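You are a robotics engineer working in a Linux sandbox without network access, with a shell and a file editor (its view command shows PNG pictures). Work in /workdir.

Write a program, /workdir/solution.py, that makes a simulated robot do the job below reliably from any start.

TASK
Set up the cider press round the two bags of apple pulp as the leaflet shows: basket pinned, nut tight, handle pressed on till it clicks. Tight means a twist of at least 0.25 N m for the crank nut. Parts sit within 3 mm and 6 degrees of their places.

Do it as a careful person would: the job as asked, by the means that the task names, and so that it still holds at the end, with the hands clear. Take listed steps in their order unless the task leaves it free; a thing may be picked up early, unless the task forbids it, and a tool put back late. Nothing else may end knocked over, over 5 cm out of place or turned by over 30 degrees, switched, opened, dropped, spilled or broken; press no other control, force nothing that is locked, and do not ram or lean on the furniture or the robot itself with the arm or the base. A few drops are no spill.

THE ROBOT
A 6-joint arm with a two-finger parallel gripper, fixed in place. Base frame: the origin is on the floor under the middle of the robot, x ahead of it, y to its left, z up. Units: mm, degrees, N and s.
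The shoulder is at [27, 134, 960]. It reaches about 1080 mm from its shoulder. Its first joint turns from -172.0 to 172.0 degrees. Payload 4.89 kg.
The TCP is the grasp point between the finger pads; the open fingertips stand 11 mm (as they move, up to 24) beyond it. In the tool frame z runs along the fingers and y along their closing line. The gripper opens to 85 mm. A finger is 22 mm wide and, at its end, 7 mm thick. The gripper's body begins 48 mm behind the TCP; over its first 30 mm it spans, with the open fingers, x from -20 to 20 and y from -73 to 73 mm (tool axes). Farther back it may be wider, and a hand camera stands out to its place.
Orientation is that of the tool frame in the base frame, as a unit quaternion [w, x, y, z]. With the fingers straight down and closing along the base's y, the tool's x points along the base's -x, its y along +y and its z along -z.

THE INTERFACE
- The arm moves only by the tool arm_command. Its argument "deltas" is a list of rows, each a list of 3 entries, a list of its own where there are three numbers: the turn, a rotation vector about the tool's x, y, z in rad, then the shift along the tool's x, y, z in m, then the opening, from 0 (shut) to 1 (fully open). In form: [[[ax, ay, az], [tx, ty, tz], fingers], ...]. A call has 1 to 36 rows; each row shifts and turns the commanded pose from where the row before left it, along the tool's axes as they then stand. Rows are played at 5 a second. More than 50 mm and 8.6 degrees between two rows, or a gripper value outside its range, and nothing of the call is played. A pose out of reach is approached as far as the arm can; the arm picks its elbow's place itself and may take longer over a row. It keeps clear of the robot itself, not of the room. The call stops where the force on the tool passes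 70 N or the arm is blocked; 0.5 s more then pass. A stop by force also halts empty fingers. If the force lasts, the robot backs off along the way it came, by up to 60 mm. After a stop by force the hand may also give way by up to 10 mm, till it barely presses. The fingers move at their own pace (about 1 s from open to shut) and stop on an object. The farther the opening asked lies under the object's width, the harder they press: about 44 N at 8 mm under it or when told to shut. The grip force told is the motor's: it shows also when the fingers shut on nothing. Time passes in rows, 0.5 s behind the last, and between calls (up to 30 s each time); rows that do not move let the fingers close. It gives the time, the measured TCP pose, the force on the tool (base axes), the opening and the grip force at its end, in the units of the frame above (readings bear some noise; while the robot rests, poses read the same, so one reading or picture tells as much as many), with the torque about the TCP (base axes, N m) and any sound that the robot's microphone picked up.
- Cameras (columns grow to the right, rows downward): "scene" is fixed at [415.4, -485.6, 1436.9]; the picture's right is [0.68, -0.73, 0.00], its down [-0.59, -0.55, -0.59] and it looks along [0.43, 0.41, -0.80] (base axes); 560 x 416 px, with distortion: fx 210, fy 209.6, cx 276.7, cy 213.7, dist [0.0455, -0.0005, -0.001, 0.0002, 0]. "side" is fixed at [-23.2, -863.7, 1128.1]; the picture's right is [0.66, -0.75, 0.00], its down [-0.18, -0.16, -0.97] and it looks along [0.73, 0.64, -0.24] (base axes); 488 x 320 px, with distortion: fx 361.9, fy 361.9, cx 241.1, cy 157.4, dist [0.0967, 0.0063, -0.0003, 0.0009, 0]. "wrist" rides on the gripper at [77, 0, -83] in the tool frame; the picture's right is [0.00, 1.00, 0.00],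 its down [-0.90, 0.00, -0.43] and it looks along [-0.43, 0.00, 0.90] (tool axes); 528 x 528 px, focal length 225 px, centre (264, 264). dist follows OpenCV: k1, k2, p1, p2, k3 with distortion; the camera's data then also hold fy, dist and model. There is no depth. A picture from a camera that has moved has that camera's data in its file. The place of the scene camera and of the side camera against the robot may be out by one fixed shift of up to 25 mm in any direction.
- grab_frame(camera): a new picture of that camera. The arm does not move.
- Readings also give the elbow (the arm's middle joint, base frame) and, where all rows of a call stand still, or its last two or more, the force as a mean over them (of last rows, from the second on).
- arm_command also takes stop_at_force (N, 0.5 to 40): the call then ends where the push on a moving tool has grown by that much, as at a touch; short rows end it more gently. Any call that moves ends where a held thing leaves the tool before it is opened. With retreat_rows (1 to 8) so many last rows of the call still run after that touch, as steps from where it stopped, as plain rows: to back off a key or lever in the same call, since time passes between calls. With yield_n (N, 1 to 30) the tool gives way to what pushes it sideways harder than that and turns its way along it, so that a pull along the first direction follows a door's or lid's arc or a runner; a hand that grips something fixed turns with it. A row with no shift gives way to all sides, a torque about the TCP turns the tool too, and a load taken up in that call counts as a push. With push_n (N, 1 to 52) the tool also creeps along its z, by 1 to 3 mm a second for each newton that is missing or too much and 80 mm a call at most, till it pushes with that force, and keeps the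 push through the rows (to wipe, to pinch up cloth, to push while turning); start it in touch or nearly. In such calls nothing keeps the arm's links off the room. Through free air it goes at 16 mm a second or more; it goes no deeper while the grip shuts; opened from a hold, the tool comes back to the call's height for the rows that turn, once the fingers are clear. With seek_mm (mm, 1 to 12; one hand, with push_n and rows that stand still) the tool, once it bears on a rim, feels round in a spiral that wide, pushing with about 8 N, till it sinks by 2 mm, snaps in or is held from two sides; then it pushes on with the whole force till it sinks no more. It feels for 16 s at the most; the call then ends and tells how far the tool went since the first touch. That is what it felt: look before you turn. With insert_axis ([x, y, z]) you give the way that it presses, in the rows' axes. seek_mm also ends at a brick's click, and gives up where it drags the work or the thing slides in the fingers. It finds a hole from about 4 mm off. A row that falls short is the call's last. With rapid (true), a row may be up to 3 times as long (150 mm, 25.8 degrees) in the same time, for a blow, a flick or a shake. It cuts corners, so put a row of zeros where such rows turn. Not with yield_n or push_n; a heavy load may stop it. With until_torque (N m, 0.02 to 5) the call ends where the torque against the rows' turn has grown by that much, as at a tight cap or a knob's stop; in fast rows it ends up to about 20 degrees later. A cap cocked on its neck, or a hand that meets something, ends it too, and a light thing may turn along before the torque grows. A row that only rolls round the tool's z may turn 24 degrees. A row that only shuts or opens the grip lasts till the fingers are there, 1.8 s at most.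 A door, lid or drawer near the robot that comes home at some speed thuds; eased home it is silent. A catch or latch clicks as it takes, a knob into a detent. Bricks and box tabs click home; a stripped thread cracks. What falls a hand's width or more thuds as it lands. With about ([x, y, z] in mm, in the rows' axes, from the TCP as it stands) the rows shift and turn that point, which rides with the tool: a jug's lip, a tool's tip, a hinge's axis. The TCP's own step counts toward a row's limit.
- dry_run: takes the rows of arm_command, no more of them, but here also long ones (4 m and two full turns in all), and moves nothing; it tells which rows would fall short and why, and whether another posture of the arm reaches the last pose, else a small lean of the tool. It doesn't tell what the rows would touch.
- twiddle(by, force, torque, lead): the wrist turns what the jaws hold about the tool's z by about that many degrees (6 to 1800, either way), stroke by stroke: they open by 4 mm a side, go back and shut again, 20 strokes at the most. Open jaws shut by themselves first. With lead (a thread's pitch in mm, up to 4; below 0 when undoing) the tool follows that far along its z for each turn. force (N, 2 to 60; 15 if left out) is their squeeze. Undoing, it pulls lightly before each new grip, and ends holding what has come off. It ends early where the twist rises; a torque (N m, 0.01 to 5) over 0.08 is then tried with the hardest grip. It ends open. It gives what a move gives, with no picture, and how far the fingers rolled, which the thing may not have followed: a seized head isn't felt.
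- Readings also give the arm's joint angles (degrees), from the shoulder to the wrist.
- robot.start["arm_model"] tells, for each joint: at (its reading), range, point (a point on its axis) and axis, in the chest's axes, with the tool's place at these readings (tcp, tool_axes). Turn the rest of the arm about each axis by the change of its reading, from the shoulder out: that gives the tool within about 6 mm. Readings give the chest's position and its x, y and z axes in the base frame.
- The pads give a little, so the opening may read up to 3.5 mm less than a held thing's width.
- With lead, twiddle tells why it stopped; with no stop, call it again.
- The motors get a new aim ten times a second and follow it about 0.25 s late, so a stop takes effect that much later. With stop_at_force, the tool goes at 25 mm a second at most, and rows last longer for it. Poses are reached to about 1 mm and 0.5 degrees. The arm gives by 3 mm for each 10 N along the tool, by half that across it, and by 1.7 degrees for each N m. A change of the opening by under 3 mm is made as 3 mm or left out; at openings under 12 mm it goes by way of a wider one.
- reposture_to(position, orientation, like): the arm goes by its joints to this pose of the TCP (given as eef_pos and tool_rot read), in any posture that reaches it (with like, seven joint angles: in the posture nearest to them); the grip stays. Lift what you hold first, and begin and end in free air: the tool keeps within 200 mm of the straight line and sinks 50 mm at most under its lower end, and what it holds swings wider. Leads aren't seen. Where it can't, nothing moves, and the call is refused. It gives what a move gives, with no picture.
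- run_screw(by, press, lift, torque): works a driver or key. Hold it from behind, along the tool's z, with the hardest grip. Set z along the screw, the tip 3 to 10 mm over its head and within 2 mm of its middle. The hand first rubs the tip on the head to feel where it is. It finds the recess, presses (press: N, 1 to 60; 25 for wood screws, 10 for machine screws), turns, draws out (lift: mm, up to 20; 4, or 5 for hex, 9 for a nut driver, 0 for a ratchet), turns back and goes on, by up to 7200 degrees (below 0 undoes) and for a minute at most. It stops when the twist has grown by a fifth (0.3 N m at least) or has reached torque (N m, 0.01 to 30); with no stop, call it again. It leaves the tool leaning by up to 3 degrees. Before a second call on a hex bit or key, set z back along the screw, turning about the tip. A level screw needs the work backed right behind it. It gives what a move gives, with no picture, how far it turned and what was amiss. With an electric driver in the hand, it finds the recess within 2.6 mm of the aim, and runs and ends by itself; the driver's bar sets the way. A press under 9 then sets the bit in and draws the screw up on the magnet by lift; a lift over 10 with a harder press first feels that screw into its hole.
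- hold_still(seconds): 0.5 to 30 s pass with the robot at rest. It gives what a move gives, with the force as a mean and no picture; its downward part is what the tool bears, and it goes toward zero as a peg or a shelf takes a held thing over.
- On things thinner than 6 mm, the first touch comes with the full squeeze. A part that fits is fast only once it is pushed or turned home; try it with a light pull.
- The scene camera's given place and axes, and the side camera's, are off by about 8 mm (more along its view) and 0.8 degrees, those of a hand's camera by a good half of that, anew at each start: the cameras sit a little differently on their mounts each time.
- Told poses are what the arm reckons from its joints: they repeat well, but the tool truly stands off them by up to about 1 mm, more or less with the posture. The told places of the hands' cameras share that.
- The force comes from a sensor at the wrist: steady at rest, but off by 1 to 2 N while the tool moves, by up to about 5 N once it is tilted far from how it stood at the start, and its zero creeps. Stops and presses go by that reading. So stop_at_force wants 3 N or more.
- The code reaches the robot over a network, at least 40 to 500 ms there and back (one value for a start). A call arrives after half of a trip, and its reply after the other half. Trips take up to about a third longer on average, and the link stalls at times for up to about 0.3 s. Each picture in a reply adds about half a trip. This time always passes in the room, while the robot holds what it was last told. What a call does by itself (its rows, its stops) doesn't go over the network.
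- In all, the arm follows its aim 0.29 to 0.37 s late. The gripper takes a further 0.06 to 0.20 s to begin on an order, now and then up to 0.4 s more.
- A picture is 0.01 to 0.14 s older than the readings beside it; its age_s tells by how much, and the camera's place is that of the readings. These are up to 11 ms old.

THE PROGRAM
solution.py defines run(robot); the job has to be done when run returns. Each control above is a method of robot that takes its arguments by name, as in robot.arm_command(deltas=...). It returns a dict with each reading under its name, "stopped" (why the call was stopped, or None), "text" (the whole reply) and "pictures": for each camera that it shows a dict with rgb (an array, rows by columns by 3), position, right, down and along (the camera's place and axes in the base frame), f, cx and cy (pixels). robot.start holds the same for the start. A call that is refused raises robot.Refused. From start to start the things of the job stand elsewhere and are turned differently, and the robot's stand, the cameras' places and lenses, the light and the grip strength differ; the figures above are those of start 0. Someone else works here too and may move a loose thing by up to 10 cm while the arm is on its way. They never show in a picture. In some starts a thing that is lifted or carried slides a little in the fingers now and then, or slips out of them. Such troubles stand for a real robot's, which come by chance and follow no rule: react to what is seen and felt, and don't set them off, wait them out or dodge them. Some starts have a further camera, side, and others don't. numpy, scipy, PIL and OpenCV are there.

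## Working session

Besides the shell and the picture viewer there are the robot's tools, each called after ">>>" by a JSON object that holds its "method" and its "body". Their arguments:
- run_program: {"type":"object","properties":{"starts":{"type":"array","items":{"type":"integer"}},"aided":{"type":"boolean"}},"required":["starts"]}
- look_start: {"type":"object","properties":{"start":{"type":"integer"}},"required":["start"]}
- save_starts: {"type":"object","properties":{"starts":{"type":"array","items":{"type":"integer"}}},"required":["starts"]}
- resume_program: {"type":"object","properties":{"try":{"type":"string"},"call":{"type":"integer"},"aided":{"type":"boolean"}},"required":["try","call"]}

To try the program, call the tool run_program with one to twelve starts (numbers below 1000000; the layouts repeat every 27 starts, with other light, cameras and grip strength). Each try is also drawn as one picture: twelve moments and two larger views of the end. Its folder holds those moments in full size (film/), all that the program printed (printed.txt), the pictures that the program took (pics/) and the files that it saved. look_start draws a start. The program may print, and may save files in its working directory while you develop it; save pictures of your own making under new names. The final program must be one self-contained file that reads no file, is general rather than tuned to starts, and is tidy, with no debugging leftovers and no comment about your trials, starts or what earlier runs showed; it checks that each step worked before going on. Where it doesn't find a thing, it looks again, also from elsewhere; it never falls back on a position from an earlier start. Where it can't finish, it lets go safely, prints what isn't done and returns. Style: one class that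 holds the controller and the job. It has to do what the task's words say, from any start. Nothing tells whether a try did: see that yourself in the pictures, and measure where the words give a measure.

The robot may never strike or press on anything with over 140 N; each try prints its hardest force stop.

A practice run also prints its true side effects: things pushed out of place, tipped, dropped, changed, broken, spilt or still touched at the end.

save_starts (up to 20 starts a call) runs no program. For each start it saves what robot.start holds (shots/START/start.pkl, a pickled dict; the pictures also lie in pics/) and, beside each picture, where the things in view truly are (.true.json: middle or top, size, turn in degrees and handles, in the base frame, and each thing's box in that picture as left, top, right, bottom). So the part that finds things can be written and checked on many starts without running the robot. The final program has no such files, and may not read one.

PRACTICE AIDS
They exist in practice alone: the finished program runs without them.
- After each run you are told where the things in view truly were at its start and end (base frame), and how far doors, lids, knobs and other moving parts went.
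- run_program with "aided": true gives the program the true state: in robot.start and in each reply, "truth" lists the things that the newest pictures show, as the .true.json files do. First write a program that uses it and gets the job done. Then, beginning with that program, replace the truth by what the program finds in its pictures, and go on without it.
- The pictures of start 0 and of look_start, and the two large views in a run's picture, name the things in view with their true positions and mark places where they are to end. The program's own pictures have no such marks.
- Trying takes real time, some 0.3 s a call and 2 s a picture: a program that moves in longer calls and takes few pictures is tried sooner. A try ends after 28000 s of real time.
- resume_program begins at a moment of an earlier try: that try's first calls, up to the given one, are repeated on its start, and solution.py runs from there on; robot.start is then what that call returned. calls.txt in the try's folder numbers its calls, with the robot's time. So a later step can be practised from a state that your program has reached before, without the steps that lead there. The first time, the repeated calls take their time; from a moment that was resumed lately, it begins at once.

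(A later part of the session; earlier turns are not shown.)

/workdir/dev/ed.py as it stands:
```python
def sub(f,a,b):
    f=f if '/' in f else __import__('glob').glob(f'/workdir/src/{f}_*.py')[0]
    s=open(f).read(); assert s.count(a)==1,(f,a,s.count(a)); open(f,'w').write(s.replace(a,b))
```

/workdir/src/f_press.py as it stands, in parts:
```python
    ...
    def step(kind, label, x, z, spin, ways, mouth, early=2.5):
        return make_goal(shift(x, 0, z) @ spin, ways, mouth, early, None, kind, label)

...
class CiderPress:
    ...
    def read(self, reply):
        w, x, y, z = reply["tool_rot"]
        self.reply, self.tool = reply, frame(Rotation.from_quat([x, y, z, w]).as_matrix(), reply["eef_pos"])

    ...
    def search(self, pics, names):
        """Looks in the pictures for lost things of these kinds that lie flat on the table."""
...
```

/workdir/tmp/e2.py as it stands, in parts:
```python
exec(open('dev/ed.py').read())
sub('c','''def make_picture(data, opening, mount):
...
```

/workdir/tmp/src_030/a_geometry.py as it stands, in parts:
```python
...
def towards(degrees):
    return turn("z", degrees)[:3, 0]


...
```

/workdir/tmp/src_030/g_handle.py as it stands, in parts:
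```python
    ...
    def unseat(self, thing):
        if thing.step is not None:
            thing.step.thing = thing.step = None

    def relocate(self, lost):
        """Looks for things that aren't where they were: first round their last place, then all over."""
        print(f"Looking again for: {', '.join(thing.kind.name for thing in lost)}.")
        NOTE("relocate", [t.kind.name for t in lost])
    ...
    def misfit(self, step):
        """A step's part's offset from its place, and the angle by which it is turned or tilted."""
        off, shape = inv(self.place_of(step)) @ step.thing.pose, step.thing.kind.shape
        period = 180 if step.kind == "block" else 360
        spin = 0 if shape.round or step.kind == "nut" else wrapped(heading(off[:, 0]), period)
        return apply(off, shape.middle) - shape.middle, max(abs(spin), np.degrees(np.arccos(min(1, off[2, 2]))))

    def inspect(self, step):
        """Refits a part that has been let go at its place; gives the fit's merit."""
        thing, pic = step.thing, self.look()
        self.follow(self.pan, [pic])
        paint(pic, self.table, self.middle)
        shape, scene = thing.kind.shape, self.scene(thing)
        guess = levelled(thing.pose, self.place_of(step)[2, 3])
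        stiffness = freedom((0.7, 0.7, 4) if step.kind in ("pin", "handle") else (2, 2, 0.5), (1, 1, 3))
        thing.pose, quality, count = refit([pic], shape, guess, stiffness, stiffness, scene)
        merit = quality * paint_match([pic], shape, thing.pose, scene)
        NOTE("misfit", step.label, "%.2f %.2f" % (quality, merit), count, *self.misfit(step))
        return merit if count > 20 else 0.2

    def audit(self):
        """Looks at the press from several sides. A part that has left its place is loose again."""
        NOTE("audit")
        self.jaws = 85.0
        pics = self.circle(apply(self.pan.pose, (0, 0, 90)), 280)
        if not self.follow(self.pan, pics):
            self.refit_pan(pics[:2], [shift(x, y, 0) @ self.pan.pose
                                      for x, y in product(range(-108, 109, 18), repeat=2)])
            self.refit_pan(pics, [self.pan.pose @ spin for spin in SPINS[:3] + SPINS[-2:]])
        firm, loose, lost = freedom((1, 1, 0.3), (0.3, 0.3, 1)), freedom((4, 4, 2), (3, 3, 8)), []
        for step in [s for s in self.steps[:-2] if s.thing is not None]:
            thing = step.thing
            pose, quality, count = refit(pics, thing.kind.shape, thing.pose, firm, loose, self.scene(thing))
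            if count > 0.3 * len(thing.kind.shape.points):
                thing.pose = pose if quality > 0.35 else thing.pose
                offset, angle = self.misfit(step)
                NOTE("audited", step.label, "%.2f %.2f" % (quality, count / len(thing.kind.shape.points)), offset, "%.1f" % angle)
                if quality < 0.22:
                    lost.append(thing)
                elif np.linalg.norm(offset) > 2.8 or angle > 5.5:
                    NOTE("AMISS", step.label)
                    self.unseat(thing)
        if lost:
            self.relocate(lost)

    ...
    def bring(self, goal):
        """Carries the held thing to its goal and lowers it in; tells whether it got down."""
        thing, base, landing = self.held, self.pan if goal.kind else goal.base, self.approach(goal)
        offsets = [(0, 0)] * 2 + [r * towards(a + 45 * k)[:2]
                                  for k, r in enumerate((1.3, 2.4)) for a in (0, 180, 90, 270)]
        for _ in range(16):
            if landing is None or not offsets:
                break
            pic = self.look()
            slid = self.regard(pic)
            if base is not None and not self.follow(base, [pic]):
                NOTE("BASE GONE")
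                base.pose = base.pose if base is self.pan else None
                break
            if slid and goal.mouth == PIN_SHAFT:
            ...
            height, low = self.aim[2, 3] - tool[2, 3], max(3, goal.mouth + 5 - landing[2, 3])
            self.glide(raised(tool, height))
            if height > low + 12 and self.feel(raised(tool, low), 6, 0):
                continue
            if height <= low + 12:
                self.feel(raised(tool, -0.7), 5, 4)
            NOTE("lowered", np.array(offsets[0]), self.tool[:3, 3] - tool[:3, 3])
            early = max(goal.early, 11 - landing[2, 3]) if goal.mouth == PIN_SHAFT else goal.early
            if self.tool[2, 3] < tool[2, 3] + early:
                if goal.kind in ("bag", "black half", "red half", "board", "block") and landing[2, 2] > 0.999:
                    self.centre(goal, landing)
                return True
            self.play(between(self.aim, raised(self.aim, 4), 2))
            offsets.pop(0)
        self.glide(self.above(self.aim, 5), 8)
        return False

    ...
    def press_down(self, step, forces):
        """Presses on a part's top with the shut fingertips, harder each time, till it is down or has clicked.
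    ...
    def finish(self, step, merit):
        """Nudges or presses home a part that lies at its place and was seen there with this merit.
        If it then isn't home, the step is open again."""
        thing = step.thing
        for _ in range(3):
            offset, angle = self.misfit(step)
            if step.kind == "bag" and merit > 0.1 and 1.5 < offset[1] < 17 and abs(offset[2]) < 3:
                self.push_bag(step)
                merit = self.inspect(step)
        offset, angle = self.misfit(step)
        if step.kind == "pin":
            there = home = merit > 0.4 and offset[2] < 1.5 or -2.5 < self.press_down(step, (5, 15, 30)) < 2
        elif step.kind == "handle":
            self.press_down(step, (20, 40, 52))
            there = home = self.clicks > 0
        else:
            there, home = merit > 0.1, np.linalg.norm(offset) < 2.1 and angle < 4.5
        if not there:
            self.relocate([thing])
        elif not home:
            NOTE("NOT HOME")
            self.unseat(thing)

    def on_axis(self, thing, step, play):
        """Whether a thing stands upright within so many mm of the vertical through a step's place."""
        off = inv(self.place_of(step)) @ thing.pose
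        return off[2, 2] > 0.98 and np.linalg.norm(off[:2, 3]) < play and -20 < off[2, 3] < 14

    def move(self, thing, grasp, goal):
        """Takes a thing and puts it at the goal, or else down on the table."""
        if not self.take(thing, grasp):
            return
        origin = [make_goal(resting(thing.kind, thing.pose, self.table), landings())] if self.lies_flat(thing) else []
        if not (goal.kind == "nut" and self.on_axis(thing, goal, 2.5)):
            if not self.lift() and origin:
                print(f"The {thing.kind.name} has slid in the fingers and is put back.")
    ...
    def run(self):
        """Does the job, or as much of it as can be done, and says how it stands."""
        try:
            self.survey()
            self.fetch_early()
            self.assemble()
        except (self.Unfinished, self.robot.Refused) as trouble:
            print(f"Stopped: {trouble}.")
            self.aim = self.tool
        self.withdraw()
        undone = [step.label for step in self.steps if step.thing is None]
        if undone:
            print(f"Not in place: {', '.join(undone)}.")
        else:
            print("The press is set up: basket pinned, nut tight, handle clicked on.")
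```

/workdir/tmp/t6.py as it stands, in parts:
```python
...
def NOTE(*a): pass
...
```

```bash
cd /workdir && cat src/f_press.py
```

```text
# ---------------------------------------------------------------- the controller and the job

SPINS = [turn("z", a) for a in range(0, 360, 15)]
FRONT = turn("z", 180)
SKEWS = (-40, -28, -14, 14, 28, 40)
SPREAD = 30  # the opening for pushing or drawing a thing with both fingertips
STOPOVER = 2.5  # what it costs to put a part down on the way and take it anew


def make_goal(place, landings, mouth=0, early=8, base=None, kind=None, label=None):
    """Where to put a thing: a place (in its base's frame, if it has one), the poses about it in which the
    thing may be let go, with their costs, the height at which it begins to fit closely, and how early it
    may come to rest. The leaflet's steps also name a kind of part, and hold the thing once it is there."""
    return SimpleNamespace(place=place, landings=landings, mouth=mouth, early=early,
                           base=base, kind=kind, label=label, thing=None)


def landings(offsets=((0, 0, 0),), spins=SPINS[:1], tilts=(0,)):
    ways = [(np.linalg.norm(offset) / 8 + tilt / 5, shift(*offset) @ turn("x", tilt) @ spin)
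            for offset, tilt, spin in product(offsets, tilts, spins)]
    return sorted(ways, key=lambda way: way[0])


DROPPED_IN = landings([(0, 0, z) for z in (3, 6, 9, 12)], SPINS)


def leaflet_steps():
    """The leaflet's steps in their order, with places in the pan's frame (the handle's in the nut's)."""
    def step(kind, label, x, z, spin, ways, mouth, early=2.5):
        return make_goal(shift(x, 0, z) @ spin, ways, mouth, early, None, kind, label)

    back, exact, any_turn = np.eye(4), landings(), landings(spins=SPINS)
    bag = landings([(0, y, 0) for y in (0, 3, 6, 12, 14)], tilts=(0, 5, 10))
    pin_height = PAN_FLOOR + EYE_TOP - PIN_SHAFT
    return [
        step("grid", "drain grid", 0, PAN_FLOOR, back, any_turn + DROPPED_IN, SPINDLE_TOP - PAN_FLOOR),
        step("bag", "back bag", 0, GRID_TOP, back, bag, 14),
        step("bag", "front bag", 0, GRID_TOP, FRONT, bag, 14),
        step("black half", "black basket half", 0, PAN_FLOOR, back, exact, 10),
        step("red half", "red basket half", 0, PAN_FLOOR, FRONT, exact, 10),
        step("pin", "left pin", -EYE_X, pin_height, back, DROPPED_IN, PIN_SHAFT),
        step("pin", "right pin", EYE_X, pin_height, back, DROPPED_IN, PIN_SHAFT),
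        step("board", "back board", 0, BAG_TOP, back, exact, 10),
        step("board", "front board", 0, BAG_TOP, FRONT, exact, 10),
        step("block", "left block", -BLOCK_X, BOARD_TOP, back, landings(spins=SPINS[::12]), 3, 4),
        step("block", "right block", BLOCK_X, BOARD_TOP, back, landings(spins=SPINS[::12]), 3, 4),
        step("plate", "thrust plate", 0, BLOCK_TOP, back, any_turn, SPINDLE_TOP - BLOCK_TOP),
        step("nut", "crank nut", 0, SPINDLE_TOP - 3, back, any_turn, 3, 4),
        step("handle", "crank handle", PEG_X, ARM_TOP, back, any_turn, PEG_TOP - ARM_TOP, 6)]


class CiderPress:
    """Drives the arm, keeps track of the things on the table, and works through the leaflet."""

    class Unfinished(Exception):
        """A step can't be done."""

    class Slipped(Exception):
        """The held thing has left the fingers."""

    def __init__(self, robot):
        self.robot, self.kit, self.steps = robot, make_kit(), leaflet_steps()
        self.read(robot.start)
        self.aim, self.jaws, self.clicks = self.tool, 85.0, 0
        self.camera, self.camera_readings, self.mount = None, [], np.eye(4)
        self.table, self.middle = None, None
        self.area, self.background = np.zeros((0, 1, 2)), None
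        self.things, self.pan, self.held, self.maps = [], None, None, {}

    # ------------------------------------------------------------ moving

    def read(self, reply):
        w, x, y, z = reply["tool_rot"]
        self.reply, self.tool = reply, frame(Rotation.from_quat([x, y, z, w]).as_matrix(), reply["eef_pos"])

    def play(self, poses, **options):
        """Runs through the poses; tells whether the arm got to the last without a stop."""
        for first in range(0, len(poses), 36):
            rows = []
            for pose in poses[first:first + 36]:
                step, self.aim = inv(self.aim) @ pose, pose
                rows.append([Rotation.from_matrix(step[:3, :3]).as_rotvec().tolist(), (step[:3, 3] / 1000).tolist(),
                             self.jaws / 85])
            self.read(self.robot.arm_command(deltas=rows, **options))
            self.clicks += any(sound in str(self.reply.get("heard")) for sound in ("snap", "click"))
            if self.reply["stopped"]:
                self.aim = self.tool
            if self.held is not None and self.reply["opening"] < self.held.width - 3.5:
                raise self.Slipped
            if self.reply["stopped"]:
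                return False
        return True

    def set_jaws(self, opening):
        self.jaws = float(np.clip(opening, 0, 85))
        self.play([self.aim])

    def glide(self, goal, step=20):
        """A straight move through free air, corrected once if it ends off its goal."""
        return self.play(between(self.aim, goal, step) + [goal]) and self.settle()

    def settle(self):
        goal = self.aim
        if distance(self.tool, goal) < 1.6 and angle_between(self.tool, goal) < 1:
            return True
        self.aim = self.tool
        return self.play(between(self.aim, goal, 10) + [goal])

    def feel(self, goal, force, slow=6):
        """A straight move that ends at a touch and creeps over its last mm; tells whether nothing was touched."""
        poses = between(self.aim, goal, 1.2, 1)
        fast = max(0, len(poses) - round(slow / 1.2))
        return self.play(poses[:fast][::-4][::-1] + poses[fast:], stop_at_force=force)

    def travel(self, goal):
        """Goes to the goal over whatever stands between; after a stop, once more from higher up."""
        for _ in range(2):
            way = route(self.aim, goal, self.jaws, self.heights(self.held), self.load())
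            if self.play(way + [goal]) and self.settle():
                return
            NOTE("TRAVEL STOPPED")
            self.glide(self.above(self.aim, 80))
        raise self.Unfinished("the arm's way is blocked")

    def above(self, tool, least):
        """The pose over the tool's from which it can travel."""
        rise = max(least, headroom(tool, self.jaws, self.heights(self.held), self.load()))
        return posture(*within_reach(stance(raised(tool, rise))))

    # ------------------------------------------------------------ what is where

    def scene(self, *without):
        return [(t.kind.shape, t.pose) for t in self.things if t.pose is not None and all(t is not w for w in without)]

    def heights(self, without=None):
        """The height map of all that is known, but for one thing."""
        scene = self.scene(without)
        key = b"".join(pose.tobytes() for _, pose in scene)
        if key not in self.maps:
            self.maps = dict(list(self.maps.items())[-1:])
            ground = np.vstack([apply(pose, shape.vertices)[:, :2] for shape, pose in scene]
                               + [self.area[:, 0], [(0, 400), (0, -400)]])
            self.maps[key] = height_map(scene, self.table, ConvexHull(ground).equations)
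        return self.maps[key]

    def load(self):
        return None if self.held is None else apply(self.held.in_hand, self.held.kind.shape.coarse)

    def add(self, name, pose=None):
        self.things.append(SimpleNamespace(kind=self.kit[name], pose=pose, step=None, misses=[]))
        return self.things[-1]

    def lies_flat(self, thing):
        return gap(thing.kind.shape, thing.pose, resting(thing.kind, thing.pose, self.table)) < 3

    def from_spindle(self, thing):
        return np.linalg.norm(apply(thing.pose, thing.kind.shape.middle)[:2] - self.pan.pose[:2, 3])

    # ------------------------------------------------------------ looking

    def look(self):
        """Takes a wrist picture. All pictures together tell where the camera sits on the hand, and so the
        newest tells where the tool has come to rest."""
        data = self.robot.grab_frame(camera="wrist")["pictures"]["wrist"]
        self.camera_readings.append(inv(self.tool) @ told_pose(data))
        self.camera = rigid(np.median(self.camera_readings, 0))
        self.tool = told_pose(data) @ inv(self.camera)
        if self.held is not None:
            self.held.pose = self.tool @ self.held.in_hand
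        return make_picture(data, self.tool, self.reply["opening"], self.mount)

    def view(self, bearing, radius, height, yaw=0, lean=0):
        """Takes a picture from high over the table."""
        tool = shift(*SHOULDER[:2], height) @ turn("z", bearing) @ shift(radius, 0, 0) @ pointing(yaw, lean)
        goal = posture(*within_reach(stance(tool)))
        heights = self.heights(self.held) if self.things else height_map([(self.kit["pin"].shape, np.eye(4))], 0)
        self.play(route(self.aim, goal, self.jaws, heights, self.load()) + [goal])
        return self.look()

    def circle(self, point, away):
        """Takes pictures of a point from several sides."""
        pics, side = [], 1 if roll_of(self.aim) > 0 else -1
        for yaw, lean in ((-110, -5), (-55, 20), (0, -15), (55, 20), (110, -5)):
            tool = pointing(heading(point - SHOULDER) + side * yaw, lean)
            tool[:3, 3] = point - apply(tool @ self.camera, (0, away / 12, away))
            goal = self.above(tool, 0)
            if distance(goal, tool) < away / 2 and np.isfinite(strain(goal)):
                self.travel(goal)
                pics.append(self.look())
        return pics

    def find_pan(self):
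        """Looks round for the pan; its size in the picture tells the table's height."""
        kind, best = self.kit["pan"], (0, None)
        bearing, _, height = stance(self.tool)[:3]
        side = 1 if bearing > 0 else -1
        for bearing in side * np.array([40, 0, -40, -80, 80, 20, -20]):
            pic = self.view(bearing, 600, max(height, 1130))
            paint(pic, 0, on_plane(pic, pic.centre, 0))
            for level in range(560, 940, 25):
                best = max([best] + suspects(pic, kind.shape, kind.rests, level, [], 2), key=lambda guess: guess[0])
            if best[0] > 1.2:
                break
        if best[0] < 0.9:
            raise self.Unfinished("the press pan isn't to be seen")
        self.pan, self.table, self.middle = self.add("pan", best[1]), best[1][2, 3], best[1][:3, 3]

    def recalibrate(self, pics, reaches):
        parts = [t for t in self.things if t.pose is not None and t.kind.name != "leaflet"]
        self.mount, rise = calibrate(pics, parts, self.mount, reaches)
        self.table += rise

    def survey(self):
        """Finds the pan, the leaflet and every part, and calibrates the camera on them."""
        self.find_pan()
        bearing, radius = stance(frame(pointing(0)[:3, :3], self.pan.pose[:3, 3]))[:2]
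        side = 1 if stance(self.tool)[0] > bearing else -1
        near, far, height = max(420, radius - 230), radius + 20, self.table + 340
        ring = [(40, near, 0, 0), (14, near, 0, 0), (-14, near, 0, 0), (-40, near, 0, 0),
                (-42, far, 0, 0), (-21, far, 40, 0), (-8, radius - 110, 10, 28),
                (8, radius - 110, -10, 28), (21, far, -40, 0), (42, far, 0, 0)]
        pics = [self.view(bearing + side * swing, reach, height, side * yaw, lean) for swing, reach, yaw, lean in ring]
        self.recalibrate(pics, (16, 16, 16, 12, 12, 12, 8, 8, 8, 6, 6, 6, 4, 4, 3))
        self.refit_pan(pics, [self.pan.pose @ spin for spin in SPINS])
        self.recalibrate(pics, (6, 4, 4, 3))
        points = landmarks(pics[3:])
        count, pose = leaflet_pose(points[np.linalg.norm(points - self.pan.pose[:3, 3], axis=1) < 600], self.table)
        if count > 30:
            self.add("leaflet", pose)
        for name, kind in list(self.kit.items())[2:]:
            for _ in range(kind.count):
                self.add(name)
        self.search(pics, ("red half", "black half", "grid", "bag", "board", "plate", "nut"))
        self.recalibrate(pics, (6, 6, 4, 4, 3, 3))
        self.search(pics, self.kit)
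        pics += self.circle(apply(self.pan.pose, (0, 0, 50)), 240)
        self.search(pics, self.kit)
        self.recalibrate(pics, (4, 4, 3, 3, 2, 2))
        self.background = learn_palettes(pics, self.scene())
        outline = np.vstack([apply(pose, shape.vertices)[:, :2] for shape, pose in self.scene()])
        self.area = cv2.convexHull(outline.astype(np.float32))
        missing = [t for t in self.things if t.pose is None and t.kind.name != "stand"]
        if missing:
            self.relocate(missing)

    def lost(self, name):
        return [t for t in self.things if t.kind.name == name and t.pose is None]

    def search(self, pics, names):
        """Looks in the pictures for lost things of these kinds that lie flat on the table."""
        for pic in pics:
            paint(pic, self.table, self.middle)
        for name in filter(self.lost, names):
            kind, scene, count = self.kit[name], self.scene(), len(self.lost(name))
            guesses = [g for pic in pics for g in suspects(pic, kind.shape, kind.rests, self.table, scene, count + 3)]
            self.identify(pics, kind, guesses, 4 * count + 5, ON_TABLE)

    def search_anyhow(self, pics, kind):
        """Looks in the pictures for a lost thing that may lie any way up, also on the press."""
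        low, high = self.area.min((0, 1)) - 80, self.area.max((0, 1)) + 80
        cell = np.clip(kind.shape.radius / 4, 6, 10)
        region = np.mgrid[low[0]:high[0]:cell, low[1]:high[1]:cell,
                          self.table + 5:self.table + 210:cell].reshape(3, -1).T
        region = region[(region[:, 2] < self.table + 90)
                        | (np.linalg.norm(region[:, :2] - self.pan.pose[:2, 3], axis=1) < 150)]
        support = colour_support(pics, kind.shape, self.scene(), self.background, self.table)
        self.identify(pics, kind, hunt(support, kind.shape, region), 16, ANYHOW)

    def identify(self, pics, kind, guesses, most, stiffness):
        """Fits the best of the guesses, and gives the poses that hold up to the lost things of their kind."""
        tried, found, scene, shape = [], [], self.scene(), kind.shape
        for _, guess in sorted(guesses, key=lambda g: -g[0]):
            guess = guess if shape.round else righted(kind, guess)
            within = np.linalg.norm(guess[:2, 3] - SHOULDER[:2]) < 1150
            if within and len(tried) < most and all(gap(shape, guess, other) > 5 for other in tried):
                tried.append(guess)
                pose, quality, count = fit(pics, shape, guess, stiffness, scene, (8, 6, 6, 4, 3, 3))
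                quality *= min(1, count / (0.2 * len(shape.points)))
                painted = paint_match(pics, shape, pose, scene)
                NOTE("cand", kind.name, "%.2f" % _, apply(pose, shape.middle).round(), pose[2, :3].round(2), "q %.2f p %.2f" % (quality, painted)) if quality > 0.36 and stiffness is ANYHOW else 0
                x, y, z = apply(inv(self.pan.pose) @ pose, shape.vertices).T
                if quality > 0.42 and painted > 0.35 and np.all(z > np.where(np.hypot(x, y) < 60, PAN_FLOOR, 0) - 4):
                    found.append((quality * (1 + painted), pose))
        for _, pose in sorted(found, key=lambda f: -f[0]):
            if self.lost(kind.name) and not overlaps(shape, pose, self.scene()):
                self.lost(kind.name)[0].merit = _
                if stiffness is ANYHOW:
                    pose = righted(kind, fit(pics, shape, pose, ANYHOW, scene)[0])
                self.lost(kind.name)[0].pose = pose

    # ------------------------------------------------------------ planning

    def mates(self, goal):
        """The parts in place that a goal's part fits into or onto."""
        steps = {"pin": self.steps[3:5], "handle": self.steps[-2:-1]}.get(goal.kind, [])
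        return [step.thing for step in steps if step.thing is not None]

    def place_of(self, goal):
        """Where a goal is now, in the base frame. A pin's is between its two eyes, nearer the upper one,
        and within their play toward where they should be."""
        if goal.kind is None:
            return goal.place if goal.base is None else goal.base.pose @ goal.place
        mates = self.mates(goal)
        if goal.kind == "handle":
            return mates[0].pose @ goal.place
        if len(mates) == 2:
            eyes = [apply(inv(self.pan.pose) @ half.pose, [(x, 0, 0) for x in (-EYE_X, EYE_X)]) for half in mates]
            eye = np.average([pair[np.argmax(pair[:, 0] * goal.place[0, 3])] for pair in eyes], 0, (1, 2))
            eye += np.clip((goal.place[:3, 3] - eye) / 2, -0.5, 0.5)
            return self.pan.pose @ shift(*eye[:2], goal.place[2, 3])
        return self.pan.pose @ goal.place

    def best_landing(self, thing, in_hand, width, goal):
        """The cost and the landing that suit the arm best when the thing is held so."""
        heights, load, best = self.heights(thing), apply(in_hand, thing.kind.shape.coarse), (np.inf, None)
        place, back = self.place_of(goal), inv(in_hand)
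        for cost, landing in goal.landings:
            if cost < best[0]:
                tool = place @ landing @ back
                if goal.kind == "nut":
                    cost += np.inf if tool[2, 2] > -0.998 or width < NUT_HUB else abs(roll_of(tool) + 140) / 200
                cost += effort(tool, max(14, width + 6), heights, load)
                if cost < best[0]:
                    best = (cost, landing)
        return best

    def best_grasp(self, thing, options, goal, limit=np.inf):
        """The cost and the cheapest of the grasps that take the thing to the goal."""
        heights, best = self.heights(thing), (limit, None)
        for cost, grasp in sorted(((g.cost + strain(thing.pose @ g.tool), g) for g in options),
                                  key=lambda option: option[0]):
            if cost >= best[0]:
                break
            cost = grasp.cost + effort(thing.pose @ grasp.tool, grasp.opening, heights)
            if cost < best[0]:
                cost += self.best_landing(thing, grasp.in_hand, grasp.width, goal)[0]
                if cost < best[0]:
                    best = (cost, grasp)
        return best

    def free_spots(self, thing):
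        """Roomy spots on the table, handy for the arm, best first."""
        heights, radius = self.heights(thing), thing.kind.shape.radius
        room = cv2.distanceTransform((heights.levels[TIGHT] < self.table + 1).astype(np.uint8), cv2.DIST_L2, 5)
        spots = []
        for i, j in product(*[range(0, n, 12) for n in room.shape]):
            spot = heights.corner + (i, j)
            if room[i, j] > radius + 10 and cv2.pointPolygonTest(self.area, tuple(spot), True) > radius + 12:
                reach, carry = np.linalg.norm(spot - SHOULDER[:2]), np.linalg.norm(spot - thing.pose[:2, 3])
                spots.append((abs(reach - 620) / 100 + carry / 400 - min(room[i, j] - radius, 80) / 30, spot))
        chosen = []
        for _, spot in sorted(spots, key=lambda s: s[0]):
            if len(chosen) < 10 and all(np.linalg.norm(spot - other) > 60 for other in chosen):
                chosen.append(spot)
        return [shift(*spot, self.table) for spot in chosen]

    def table_stops(self, thing):
        """Goals that lay the thing flat on the table."""
        rests = thing.kind.rests[::2]
        ways = landings(spins=SPINS if len(rests) == 1 else SPINS[:1])
        return [make_goal(spot @ rest, ways) for spot in self.free_spots(thing) for rest in rests]

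    def stand_stops(self, thing):
        """Goals that set a pin upright in a pin stand."""
        stands = [t for t in self.things
                  if t.kind.name == "stand" and t.pose is not None and distance(t.pose, thing.pose) > 15]
        return [make_goal(shift(0, 0, STAND_TOP - PIN_SHAFT), DROPPED_IN, PIN_SHAFT, 2.5, stand)
                for stand in stands if thing.kind.name == "pin"]

    def tipping_stops(self, thing):
        """Goals that stand the thing on the table as nearly upright as can be, to fall flat when let go."""
        tilts = product((20, 40, 60, 90, 135, 180), (1, -1), "xy")
        ways = [(tilt / 6, spin @ lying(thing.kind.shape, turn(axis, sign * tilt)))
                for tilt, sign, axis in tilts for spin in SPINS[::2]]
        return [make_goal(spot, ways, early=12, label="tipped") for spot in self.free_spots(thing)[:3]]

    def plan(self, thing, step):
        """(cost, grasp, goal): a grasp that brings the thing to the step's place, or to a stopover from where
        another grasp can. With no step, any place on the table will do."""
        best, heights = (np.inf, None, None), self.heights(thing)
        for makeshift, skews in [(False, (0,)), (True, (0,))] + [(True, SKEWS)] * bool(self.lies_flat(thing)):
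            options = [g for g in grasps(thing.kind, thing.pose, self.table, makeshift, skews)
                       if np.isfinite(effort(thing.pose @ g.tool, g.opening, heights))]
            for grasp, miss in product(options, thing.misses):
                grasp.cost += distance(grasp.tool, miss) < 8 and angle_between(grasp.tool, miss) < 18
            if step is not None and skews is not SKEWS:
                best = (*self.best_grasp(thing, options, step), step)
            for stops_for in (self.table_stops, self.stand_stops) if step is not None else (self.table_stops,):
                if options and best[0] > STOPOVER + 1:
                    best = self.best_stopover(thing, options, stops_for(thing), step, best)
            if best[1] is not None:
                return best
        if options and not self.lies_flat(thing):
            best = self.best_stopover(thing, options, self.tipping_stops(thing), None, best)
        return best

    def best_stopover(self, thing, options, stops, step, best):
        """Improves on a plan by way of one of the stops, in all of which the thing lies alike."""
        heights, second = self.heights(thing), []
        for grasp in grasps(thing.kind, self.place_of(stops[0]), self.table) if stops and step is not None else ():
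            grasp.cost += self.best_landing(thing, grasp.in_hand, grasp.width, step)[0]
            if STOPOVER + grasp.cost < best[0]:
                second.append(grasp)
        for stop in stops:
            onward = (g.cost + effort(self.place_of(stop) @ g.tool, g.opening, heights) for g in second)
            onward = STOPOVER + min(onward, default=0 if step is None else np.inf)
            if onward < best[0]:
                cost, grasp = self.best_grasp(thing, options, stop, best[0] - onward - 0.1)
                if grasp is not None:
                    best = (cost + onward, grasp, stop)
        return best

    def draw_ways(self, thing):
        """(cost, heading, length) of the ways along which a thing can be drawn, nearer or into the open."""
        shape, others = thing.kind.shape, self.heights(thing)
        points, middle = apply(thing.pose, shape.coarse) + (0, 0, 1), apply(thing.pose, shape.middle)
        bearing, radius = heading(middle - SHOULDER), np.linalg.norm((middle - SHOULDER)[:2])
        wanted, slack = max(50, radius - 860), max(0, intrusion(others, TIGHT, points)) + 2
        for aside in range(-168, 181, 12):
            out, brushes = towards(bearing + aside), []
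            for length in np.arange(10, wanted + 10, 10):
                there = (middle - length * out)[:2]
                if (intrusion(others, TIGHT, points - length * out) > slack
                        or cv2.pointPolygonTest(self.area, tuple(there), True) < 0
                        or np.linalg.norm(there - SHOULDER[:2]) > max(850, radius + 5)):
                    break
                brushes.append(intrusion(others, CLEAR, points - length * out) > 0)
                cost = max(0, wanted - length) / 15 + 3 * np.mean(brushes) + np.ptp(points @ out) / 15
                if length >= 30:
                    yield cost + abs(aside) / (30 if radius > 850 else 150), bearing + aside, length

    def plan_draw(self, thing):
        """(tool, pull): where to set the fingertips behind a thing that can't be taken, and how to draw it."""
        shape, others, fingers = thing.kind.shape, self.heights(thing), hand_points(SPREAD)[0]
        own, best = height_map([(shape, thing.pose)], self.table), (np.inf, None, None)
        middle = apply(thing.pose, shape.middle)
        low, high = np.quantile(apply(thing.pose, shape.vertices)[:, 2], (0, 1))
        stances = list(product(np.arange(low + 4, high - 6, 12), range(-25, 56, 20), SPINS[::6]))
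        for (cost, yaw, length), (level, lean, spin) in product(sorted(self.draw_ways(thing)), stances):
            out, tool = towards(yaw), shift(*middle) @ pointing(yaw, lean) @ spin
            tool = raised(tool, level - apply(tool, fingers)[:, 2].min())
            cost += (level - low) / 20 + (lean < 0) + 2 * abs(spin[0, 1])
            if cost + strain(tool) < best[0]:
                while intrusion(own, NEAR, apply(tool, fingers)) > -0.3:
                    tool = shift(*2 * out) @ tool
                cost += effort(tool, SPREAD, self.heights())
                way = (shift(*-run * out) @ tool for run in np.arange(10, length + 1, 10))
                if cost < best[0] and all(np.isfinite(effort(pose, SPREAD, others)) for pose in way):
                    best = (cost, tool, -length * out)
        return best[1:]
```

```bash
cd /workdir && grep -n "PEG_TOP\|ARM_TOP" src/b_kit.py src/a_geometry.py | head; grep -n -i "handle" src/b_kit.py; cat tmp/t8.py; cat dev/lg.sh
```

```text
src/b_kit.py:11:NUT_HUB, PEG_X, ARM_TOP, PEG_TOP = 38.6, 48.0, 18.0, 31.5
src/b_kit.py:41:    nut = [hub, box(16, 55.7, -6.5, 6.5, 11.5, ARM_TOP), box(-25, -16, -5, 5, 11.5, ARM_TOP),
src/b_kit.py:43:    peg = tube(0, 3.9, ARM_TOP, PEG_TOP, 16, at=shift(PEG_X, 0, 0))
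49:    handle = [(0, 12), (4.2, 12), (4.2, 0), (9, 0), (9.3, 12.8),
64:        "handle": make_shape(1.5, brown=[lathe(handle, 20)]),
91:        "handle": (round_grips(28, 22.4, 9.5), round_grips(29, 22.4, 4, 1.5) + face_grips(37.8, 8, (0, 0))),
111:        shape.round = name in ("grid", "plate", "stand", "pin", "handle")
112:        tilt = {"pin": 90, "handle": 85}.get(name, 0)
# lateral force while hovering before each further attempt with the handle
import re,glob,numpy as np
for f in sorted(glob.glob('/workdir/runs/0[123]*/log.txt')):
    on=False; free=None; last=None; out=[]; prev=None
    for line in open(f):
        if '=====' in line: on='crank handle' in line; free=None; out+=['|'] if on and out else []
        if not on: continue
        m=re.search(r' arm (\d+) (\{.*?\})? *(\S+) (\S+) (\S+) F (\S+) (\S+) (\S+)',line)
        if m:
            F=np.array([float(m.group(k)) for k in (6,7,8)])
            if m.group(2): hover=last
            else: last=F
        m=re.search(r'lowered \[(.*?)\] \[(.*?)\]',line)
        if m:
            free=hover if free is None else free
            out.append('%.1fN:%.0f'%(np.linalg.norm((hover-free)[:2]),float(m.group(2).split()[2])))
    if len(out)>2: print(f.split('/')[-2],' '.join(out))
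#!/bin/bash
# usage: lg.sh RUN from to [a]   log lines of those calls; a = with arm calls
awk -v a=$2 -v b=$3 '$1>=a && $1<=b' /workdir/runs/$1/log.txt | grep -v "refit\|snap [0-9]" | { if [ -z "$4" ]; then grep -v "    arm "; else cat; fi; } | sed -E 's/^ *([0-9]+) +[0-9.]+ +/\1 /; s/  +/ /g; s/\[ /[/g; s/ \]/]/g' | awk '/ pic [0-9]+$/{p=" #"$3; next} {print $0 p; p=""}' | cut -c1-150
```

```bash
cd /workdir && cat > tmp/t9.py <<'P'
import re,glob
for f in sorted(glob.glob('/workdir/runs/0*/log.txt')):
    on=False; out=[]
    for line in open(f):
        if '=====' in line:
            on='crank handle' in line; out+=['|'] if on and out else []
        if not on: continue
        m=re.search(r'lowered \[(.*?)\] \[(.*?)\]',line)
        if m: out.append('%.1f'%float(m.group(2).split()[2]))
        if 'pressed' in line: out.append('P')
    if out: print(f.split('/')[-2],' '.join(out))
P
python3 tmp/t9.py
```

```text
012_start41 -1.1 P
014_start41 2.7 P
015_start41 2.1 P
016_start44 2.6 P
016_start45 2.2 P
016_start47 1.0 P
016_start49 1.4 P
016_start50 10.4 2.6 P
016_start55 3.8 P
018_start42 0.7 P
018_start43 10.3 1.9 P
018_start46 11.2 10.9 13.2 2.6 P
018_start47 -1.0 P
018_start48 1.5 P
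018_start50 2.4 P
018_start54 9.9 2.3 P
018_start56 12.0 10.7 12.3 10.9 11.5 2.3 P
018_start57 0.2 P
018_start58 0.2 | 8.0 9.3 10.3 11.1 11.6 9.0 11.5 9.9 11.9 2.0 P
018_start59 2.5 P
018_start61 12.1 3.2 P
019_start52 1.3 P
019_start63 0.4 P
019_start65 11.5 2.2 P
019_start71 10.5 2.4 P
019_start72 0.9 P
020_start78 0.2 P
020_start80 0.9 P
020_start87 9.7 0.2 P
020_start89 1.0 P
020_start91 1.1 | 11.6 3.2 P
020_start93 0.4 P
020_start94 0.6 P
021_start68 8.5 8.5 -0.2 P
021_start76 9.1 9.6 1.6 P
021_start83 13.4 2.9 P
021_start84 8.1 -0.1 P
021_start85 -0.8 | 10.4 11.9 11.3 12.7 15.8 11.4 11.9 11.7 13.9 14.4 0.1 | | 0.5 P
022_start82 10.5 2.5 P
024_start107 0.8 P
024_start108 2.5 P
024_start109 12.3 2.9 P
024_start110 10.8 10.4 2.7 P
024_start111 0.3 P
024_start112 11.2 11.3 3.1 P
024_start113 10.9 10.7 10.8 2.1 P
025_start114 -0.3 P
025_start115 2.5 P
025_start116 0.4 P
025_start117 8.1 -0.0 P
025_start118 0.2 | 2.4 P
025_start119 10.7 2.7 P
025_start120 1.7 P
034_start151 15.7 13.7 13.8 15.9 6.8 8.9 7.0 9.5 9.3 7.7 1.1 | 17.6 8.9 9.5 9.1 9.0 9.9 9.8 12.5 11.3 13.8 1.6 | | 13.6 14.6 13.5 14.5 6.2 12.1 2.2 P
```

```bash
cd /workdir && cat > tmp/e40.py <<'P'
exec(open('dev/ed.py').read())
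sub('f','''    may come to rest. The leaflet's steps also name a kind of part, and hold the thing once it is there."""
    return SimpleNamespace(place=place, landings=landings, mouth=mouth, early=early,
                           base=base, kind=kind, label=label, thing=None)''',
'''    may come to rest. The leaflet's steps also name a kind of part, hold the thing once it is there, and
    have a leeway: the misfit in mm beyond which the part is set anew."""
    return SimpleNamespace(place=place, landings=landings, mouth=mouth, early=early,
                           base=base, kind=kind, label=label, thing=None, leeway=2.1)''')
sub('g','''    def inspect(self, step):''','''    def is_within(self, step, play):
        """Whether a step's part is within so many mm of its place, and twice as many degrees."""
        offset, angle = self.misfit(step)
        return np.linalg.norm(offset) < play and angle < 2 * play

    def inspect(self, step):''')
sub('g','''                offset, angle = self.misfit(step)
                NOTE("audited", step.label, "%.2f %.2f" % (quality, count / len(thing.kind.shape.points)), offset, "%.1f" % angle)
''','''                NOTE("audited", step.label, "%.2f %.2f" % (quality, count / len(thing.kind.shape.points)), *self.misfit(step))
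''')
sub('g','''                elif np.linalg.norm(offset) > 2.8 or angle > 5.5:''','''                elif not self.is_within(step, step.leeway + 0.7):''')
sub('g','''            offset, angle = self.misfit(step)
            if step.kind == "bag" and''','''            offset = self.misfit(step)[0]
            if step.kind == "bag" and''')
sub('g','''        offset, angle = self.misfit(step)
        if step.kind == "pin":
            there = home = merit > 0.4 and offset[2] < 1.5 or -2.5 < self.press_down(step, (5, 15, 30)) < 2''',
'''        if step.kind == "pin":
            down = merit > 0.4 and self.misfit(step)[0][2] < 1.5
            there = home = down or -2.5 < self.press_down(step, (5, 15, 30)) < 2''')
sub('g','''            there, home = merit > 0.1, np.linalg.norm(offset) < 2.1 and angle < 4.5
''','''            there, home = merit > 0.1, self.is_within(step, step.leeway)
''')
sub('g','''            NOTE("NOT HOME")
            self.unseat(thing)
''','''            NOTE("NOT HOME")
            step.leeway = max(step.leeway, min(3, step.leeway + 0.2))
            self.unseat(thing)

    def leave_seated(self, thing, step):
        """Counts a part that can't be taken as set if it lies nearly at its place; tells whether it does."""
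        step.thing, thing.step = thing, step
        for play in (2.3, 3, 4, 5):
            if self.is_within(step, play):
                step.leeway = max(step.leeway, play)
                NOTE("LEFT SEATED", step.label, *self.misfit(step))
                return True
        self.unseat(thing)
        return False
''')
sub('g','''        if thing.step is not None:
            return False
        seated =''','''        if thing.step is not None:
            return False
        if step is not None and step.kind not in ("pin", "nut", "handle"):
            if any(self.leave_seated(other, step) for other in things):
                return True
        seated =''')
sub('g','''        undone = [step.label for step in self.steps if step.thing is None]
''','''        undone = [step.label for step in self.steps
                  if step.thing is None or step.leeway > 3 and not self.is_within(step, 3)]
''')
sub('g','''        offsets = [(0, 0)] * 2 + [r * towards(a + 45 * k)[:2]
                                  for k, r in enumerate((1.3, 2.4)) for a in (0, 180, 90, 270)]
''','''        offsets = [(0, 0)] * 2 + [r * towards(a + 45 * k)[:2]
                                  for k, r in enumerate((1.3, 2.4)) for a in (0, 180, 90, 270)]
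        touches = []
''')
sub('g','''            if self.tool[2, 3] < tool[2, 3] + early:
''','''            if goal.kind == "handle":  # it may hang lower than it seems: then the drop from the peg's top tells
                early = max(early, min(touches, default=0) - 6)
            touches.append(self.tool[2, 3] - tool[2, 3])
            if touches[-1] < early:
''')
P
python3 tmp/e40.py && sed -n '/def bring/,/def centre/p' src/g_handle.py && python3 dev/final.py
```

```text
    def bring(self, goal):
        """Carries the held thing to its goal and lowers it in; tells whether it got down."""
        thing, base, landing = self.held, self.pan if goal.kind else goal.base, self.approach(goal)
        offsets = [(0, 0)] * 2 + [r * towards(a + 45 * k)[:2]
                                  for k, r in enumerate((1.3, 2.4)) for a in (0, 180, 90, 270)]
        touches = []
        for _ in range(16):
            if landing is None or not offsets:
                break
            pic = self.look()
            slid = self.regard(pic)
            if base is not None and not self.follow(base, [pic]):
                NOTE("BASE GONE")
                base.pose = base.pose if base is self.pan else None
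                break
            if slid and goal.mouth == PIN_SHAFT:
                break
            if slid:
                landing = self.approach(goal)
                continue
            self.follow_mates(goal, pic)
            tool = shift(*offsets[0], 0) @ self.place_of(goal) @ landing @ inv(thing.in_hand)
            height, low = self.aim[2, 3] - tool[2, 3], max(3, goal.mouth + 5 - landing[2, 3])
            self.glide(raised(tool, height))
            if height > low + 12 and self.feel(raised(tool, low), 6, 0):
                continue
            if height <= low + 12:
                self.feel(raised(tool, -0.7), 5, 4)
            NOTE("lowered", np.array(offsets[0]), self.tool[:3, 3] - tool[:3, 3])
            early = max(goal.early, 11 - landing[2, 3]) if goal.mouth == PIN_SHAFT else goal.early
            if goal.kind == "handle":  # it may hang lower than it seems: then the drop from the peg's top tells
                early = max(early, min(touches, default=0) - 6)
            touches.append(self.tool[2, 3] - tool[2, 3])
            if touches[-1] < early:
                if goal.kind in ("bag", "black half", "red half", "board", "block") and landing[2, 2] > 0.999:
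                    self.centre(goal, landing)
                return True
            self.play(between(self.aim, raised(self.aim, 4), 2))
            offsets.pop(0)
        self.glide(self.above(self.aim, 5), 8)
        return False

    def centre(self, step, landing):
unused globals set()
longest lines [120, 120, 120, 120, 120, 120, 119, 119, 119, 119, 119, 119] lines 2025 over120 0
```

```bash
cd /workdir && sed -n '/^def effort/,/^def /p' src/e_reach.py; cp solution.py tmp/final_035.py; rm -rf tmp/src_035; cp -r src tmp/src_035; python3 -m pyflakes solution.py 2>&1 | head; grep -c NOTE solution.py; tail -8 solution.py
```

```text
def effort(tool, opening, heights, load=None):
    """What it costs to bring the hand straight down to a pose; infinite if it would touch something."""
    key = (opening, *np.round(tool[:3, 1:] * (30, 30, 2)).ravel())
    if key not in heights.efforts:
        heights.efforts[key] = strain(tool)
        if np.isfinite(heights.efforts[key]):
            heights.efforts[key] += crowding(tool, opening, heights)
        if np.isfinite(heights.efforts[key]):
            heights.efforts[key] += 0.3 * strain(raised(tool, max(20, headroom(tool, opening, heights, load))))
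    return heights.efforts[key]


def crowding(tool, opening, heights):
python3.13: No module named pyflakes
0
        if undone:
            print(f"Not in place: {', '.join(undone)}.")
        else:
            print("The press is set up: basket pinned, nut tight, handle clicked on.")


def run(robot):
    CiderPress(robot).run()
```

```bash
cd /workdir && cmp solution.py tmp/final_035.py && sed -n '/def finish/,/def on_axis/p;/def shift_one/,/def fetch_early/p;/def run(self)/,$p' solution.py
```

```text
    def finish(self, step, merit):
        """Nudges or presses home a part that lies at its place and was seen there with this merit.
        If it then isn't home, the step is open again."""
        thing = step.thing
        for _ in range(3):
            offset = self.misfit(step)[0]
            if step.kind == "bag" and merit > 0.1 and 1.5 < offset[1] < 17 and abs(offset[2]) < 3:
                self.push_bag(step)
                merit = self.inspect(step)
        if step.kind == "pin":
            down = merit > 0.4 and self.misfit(step)[0][2] < 1.5
            there = home = down or -2.5 < self.press_down(step, (5, 15, 30)) < 2
        elif step.kind == "handle":
            self.press_down(step, (20, 40, 52))
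            there = home = self.clicks > 0
        else:
            there, home = merit > 0.1, self.is_within(step, step.leeway)
        if not there:
            self.relocate([thing])
        elif not home:
            step.leeway = max(step.leeway, min(3, step.leeway + 0.2))
            self.unseat(thing)

    def leave_seated(self, thing, step):
        """Counts a part that can't be taken as set if it lies nearly at its place; tells whether it does."""
        step.thing, thing.step = thing, step
        for play in (2.3, 3, 4, 5):
            if self.is_within(step, play):
                step.leeway = max(step.leeway, play)
                return True
        self.unseat(thing)
        return False

    def on_axis(self, thing, step, play):
    def shift_one(self, things, step):
        """Moves the handiest of the things toward the step's place, or with no step to the table.
        Tells whether there is a way to."""
        plans = [(*self.plan(thing, step), thing) for thing in things]
        _, grasp, goal, thing = min(plans, key=lambda plan: plan[0])
        if grasp is not None:
            try:
                self.move(thing, grasp, goal)
            except self.Slipped:
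                self.recover(thing, step)
            return True
        if thing.step is not None:
            return False
        if step is not None and step.kind not in ("pin", "nut", "handle"):
            if any(self.leave_seated(other, step) for other in things):
                return True
        seated = [s.thing for s in self.steps if s.thing is not None]
        hemmed_in = self.from_spindle(thing) < 95 and 1 < len(seated) < len(self.steps) - 1
        return hemmed_in and self.shift_one(seated[-1:], None) or self.draw_in(thing)

    def fetch_early(self):
    def run(self):
        """Does the job, or as much of it as can be done, and says how it stands."""
        try:
            self.survey()
            self.fetch_early()
            self.assemble()
        except (self.Unfinished, self.robot.Refused) as trouble:
            print(f"Stopped: {trouble}.")
            self.aim = self.tool
        self.withdraw()
        undone = [step.label for step in self.steps
                  if step.thing is None or step.leeway > 3 and not self.is_within(step, 3)]
        if undone:
            print(f"Not in place: {', '.join(undone)}.")
        else:
            print("The press is set up: basket pinned, nut tight, handle clicked on.")


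def run(robot):
    CiderPress(robot).run()
```

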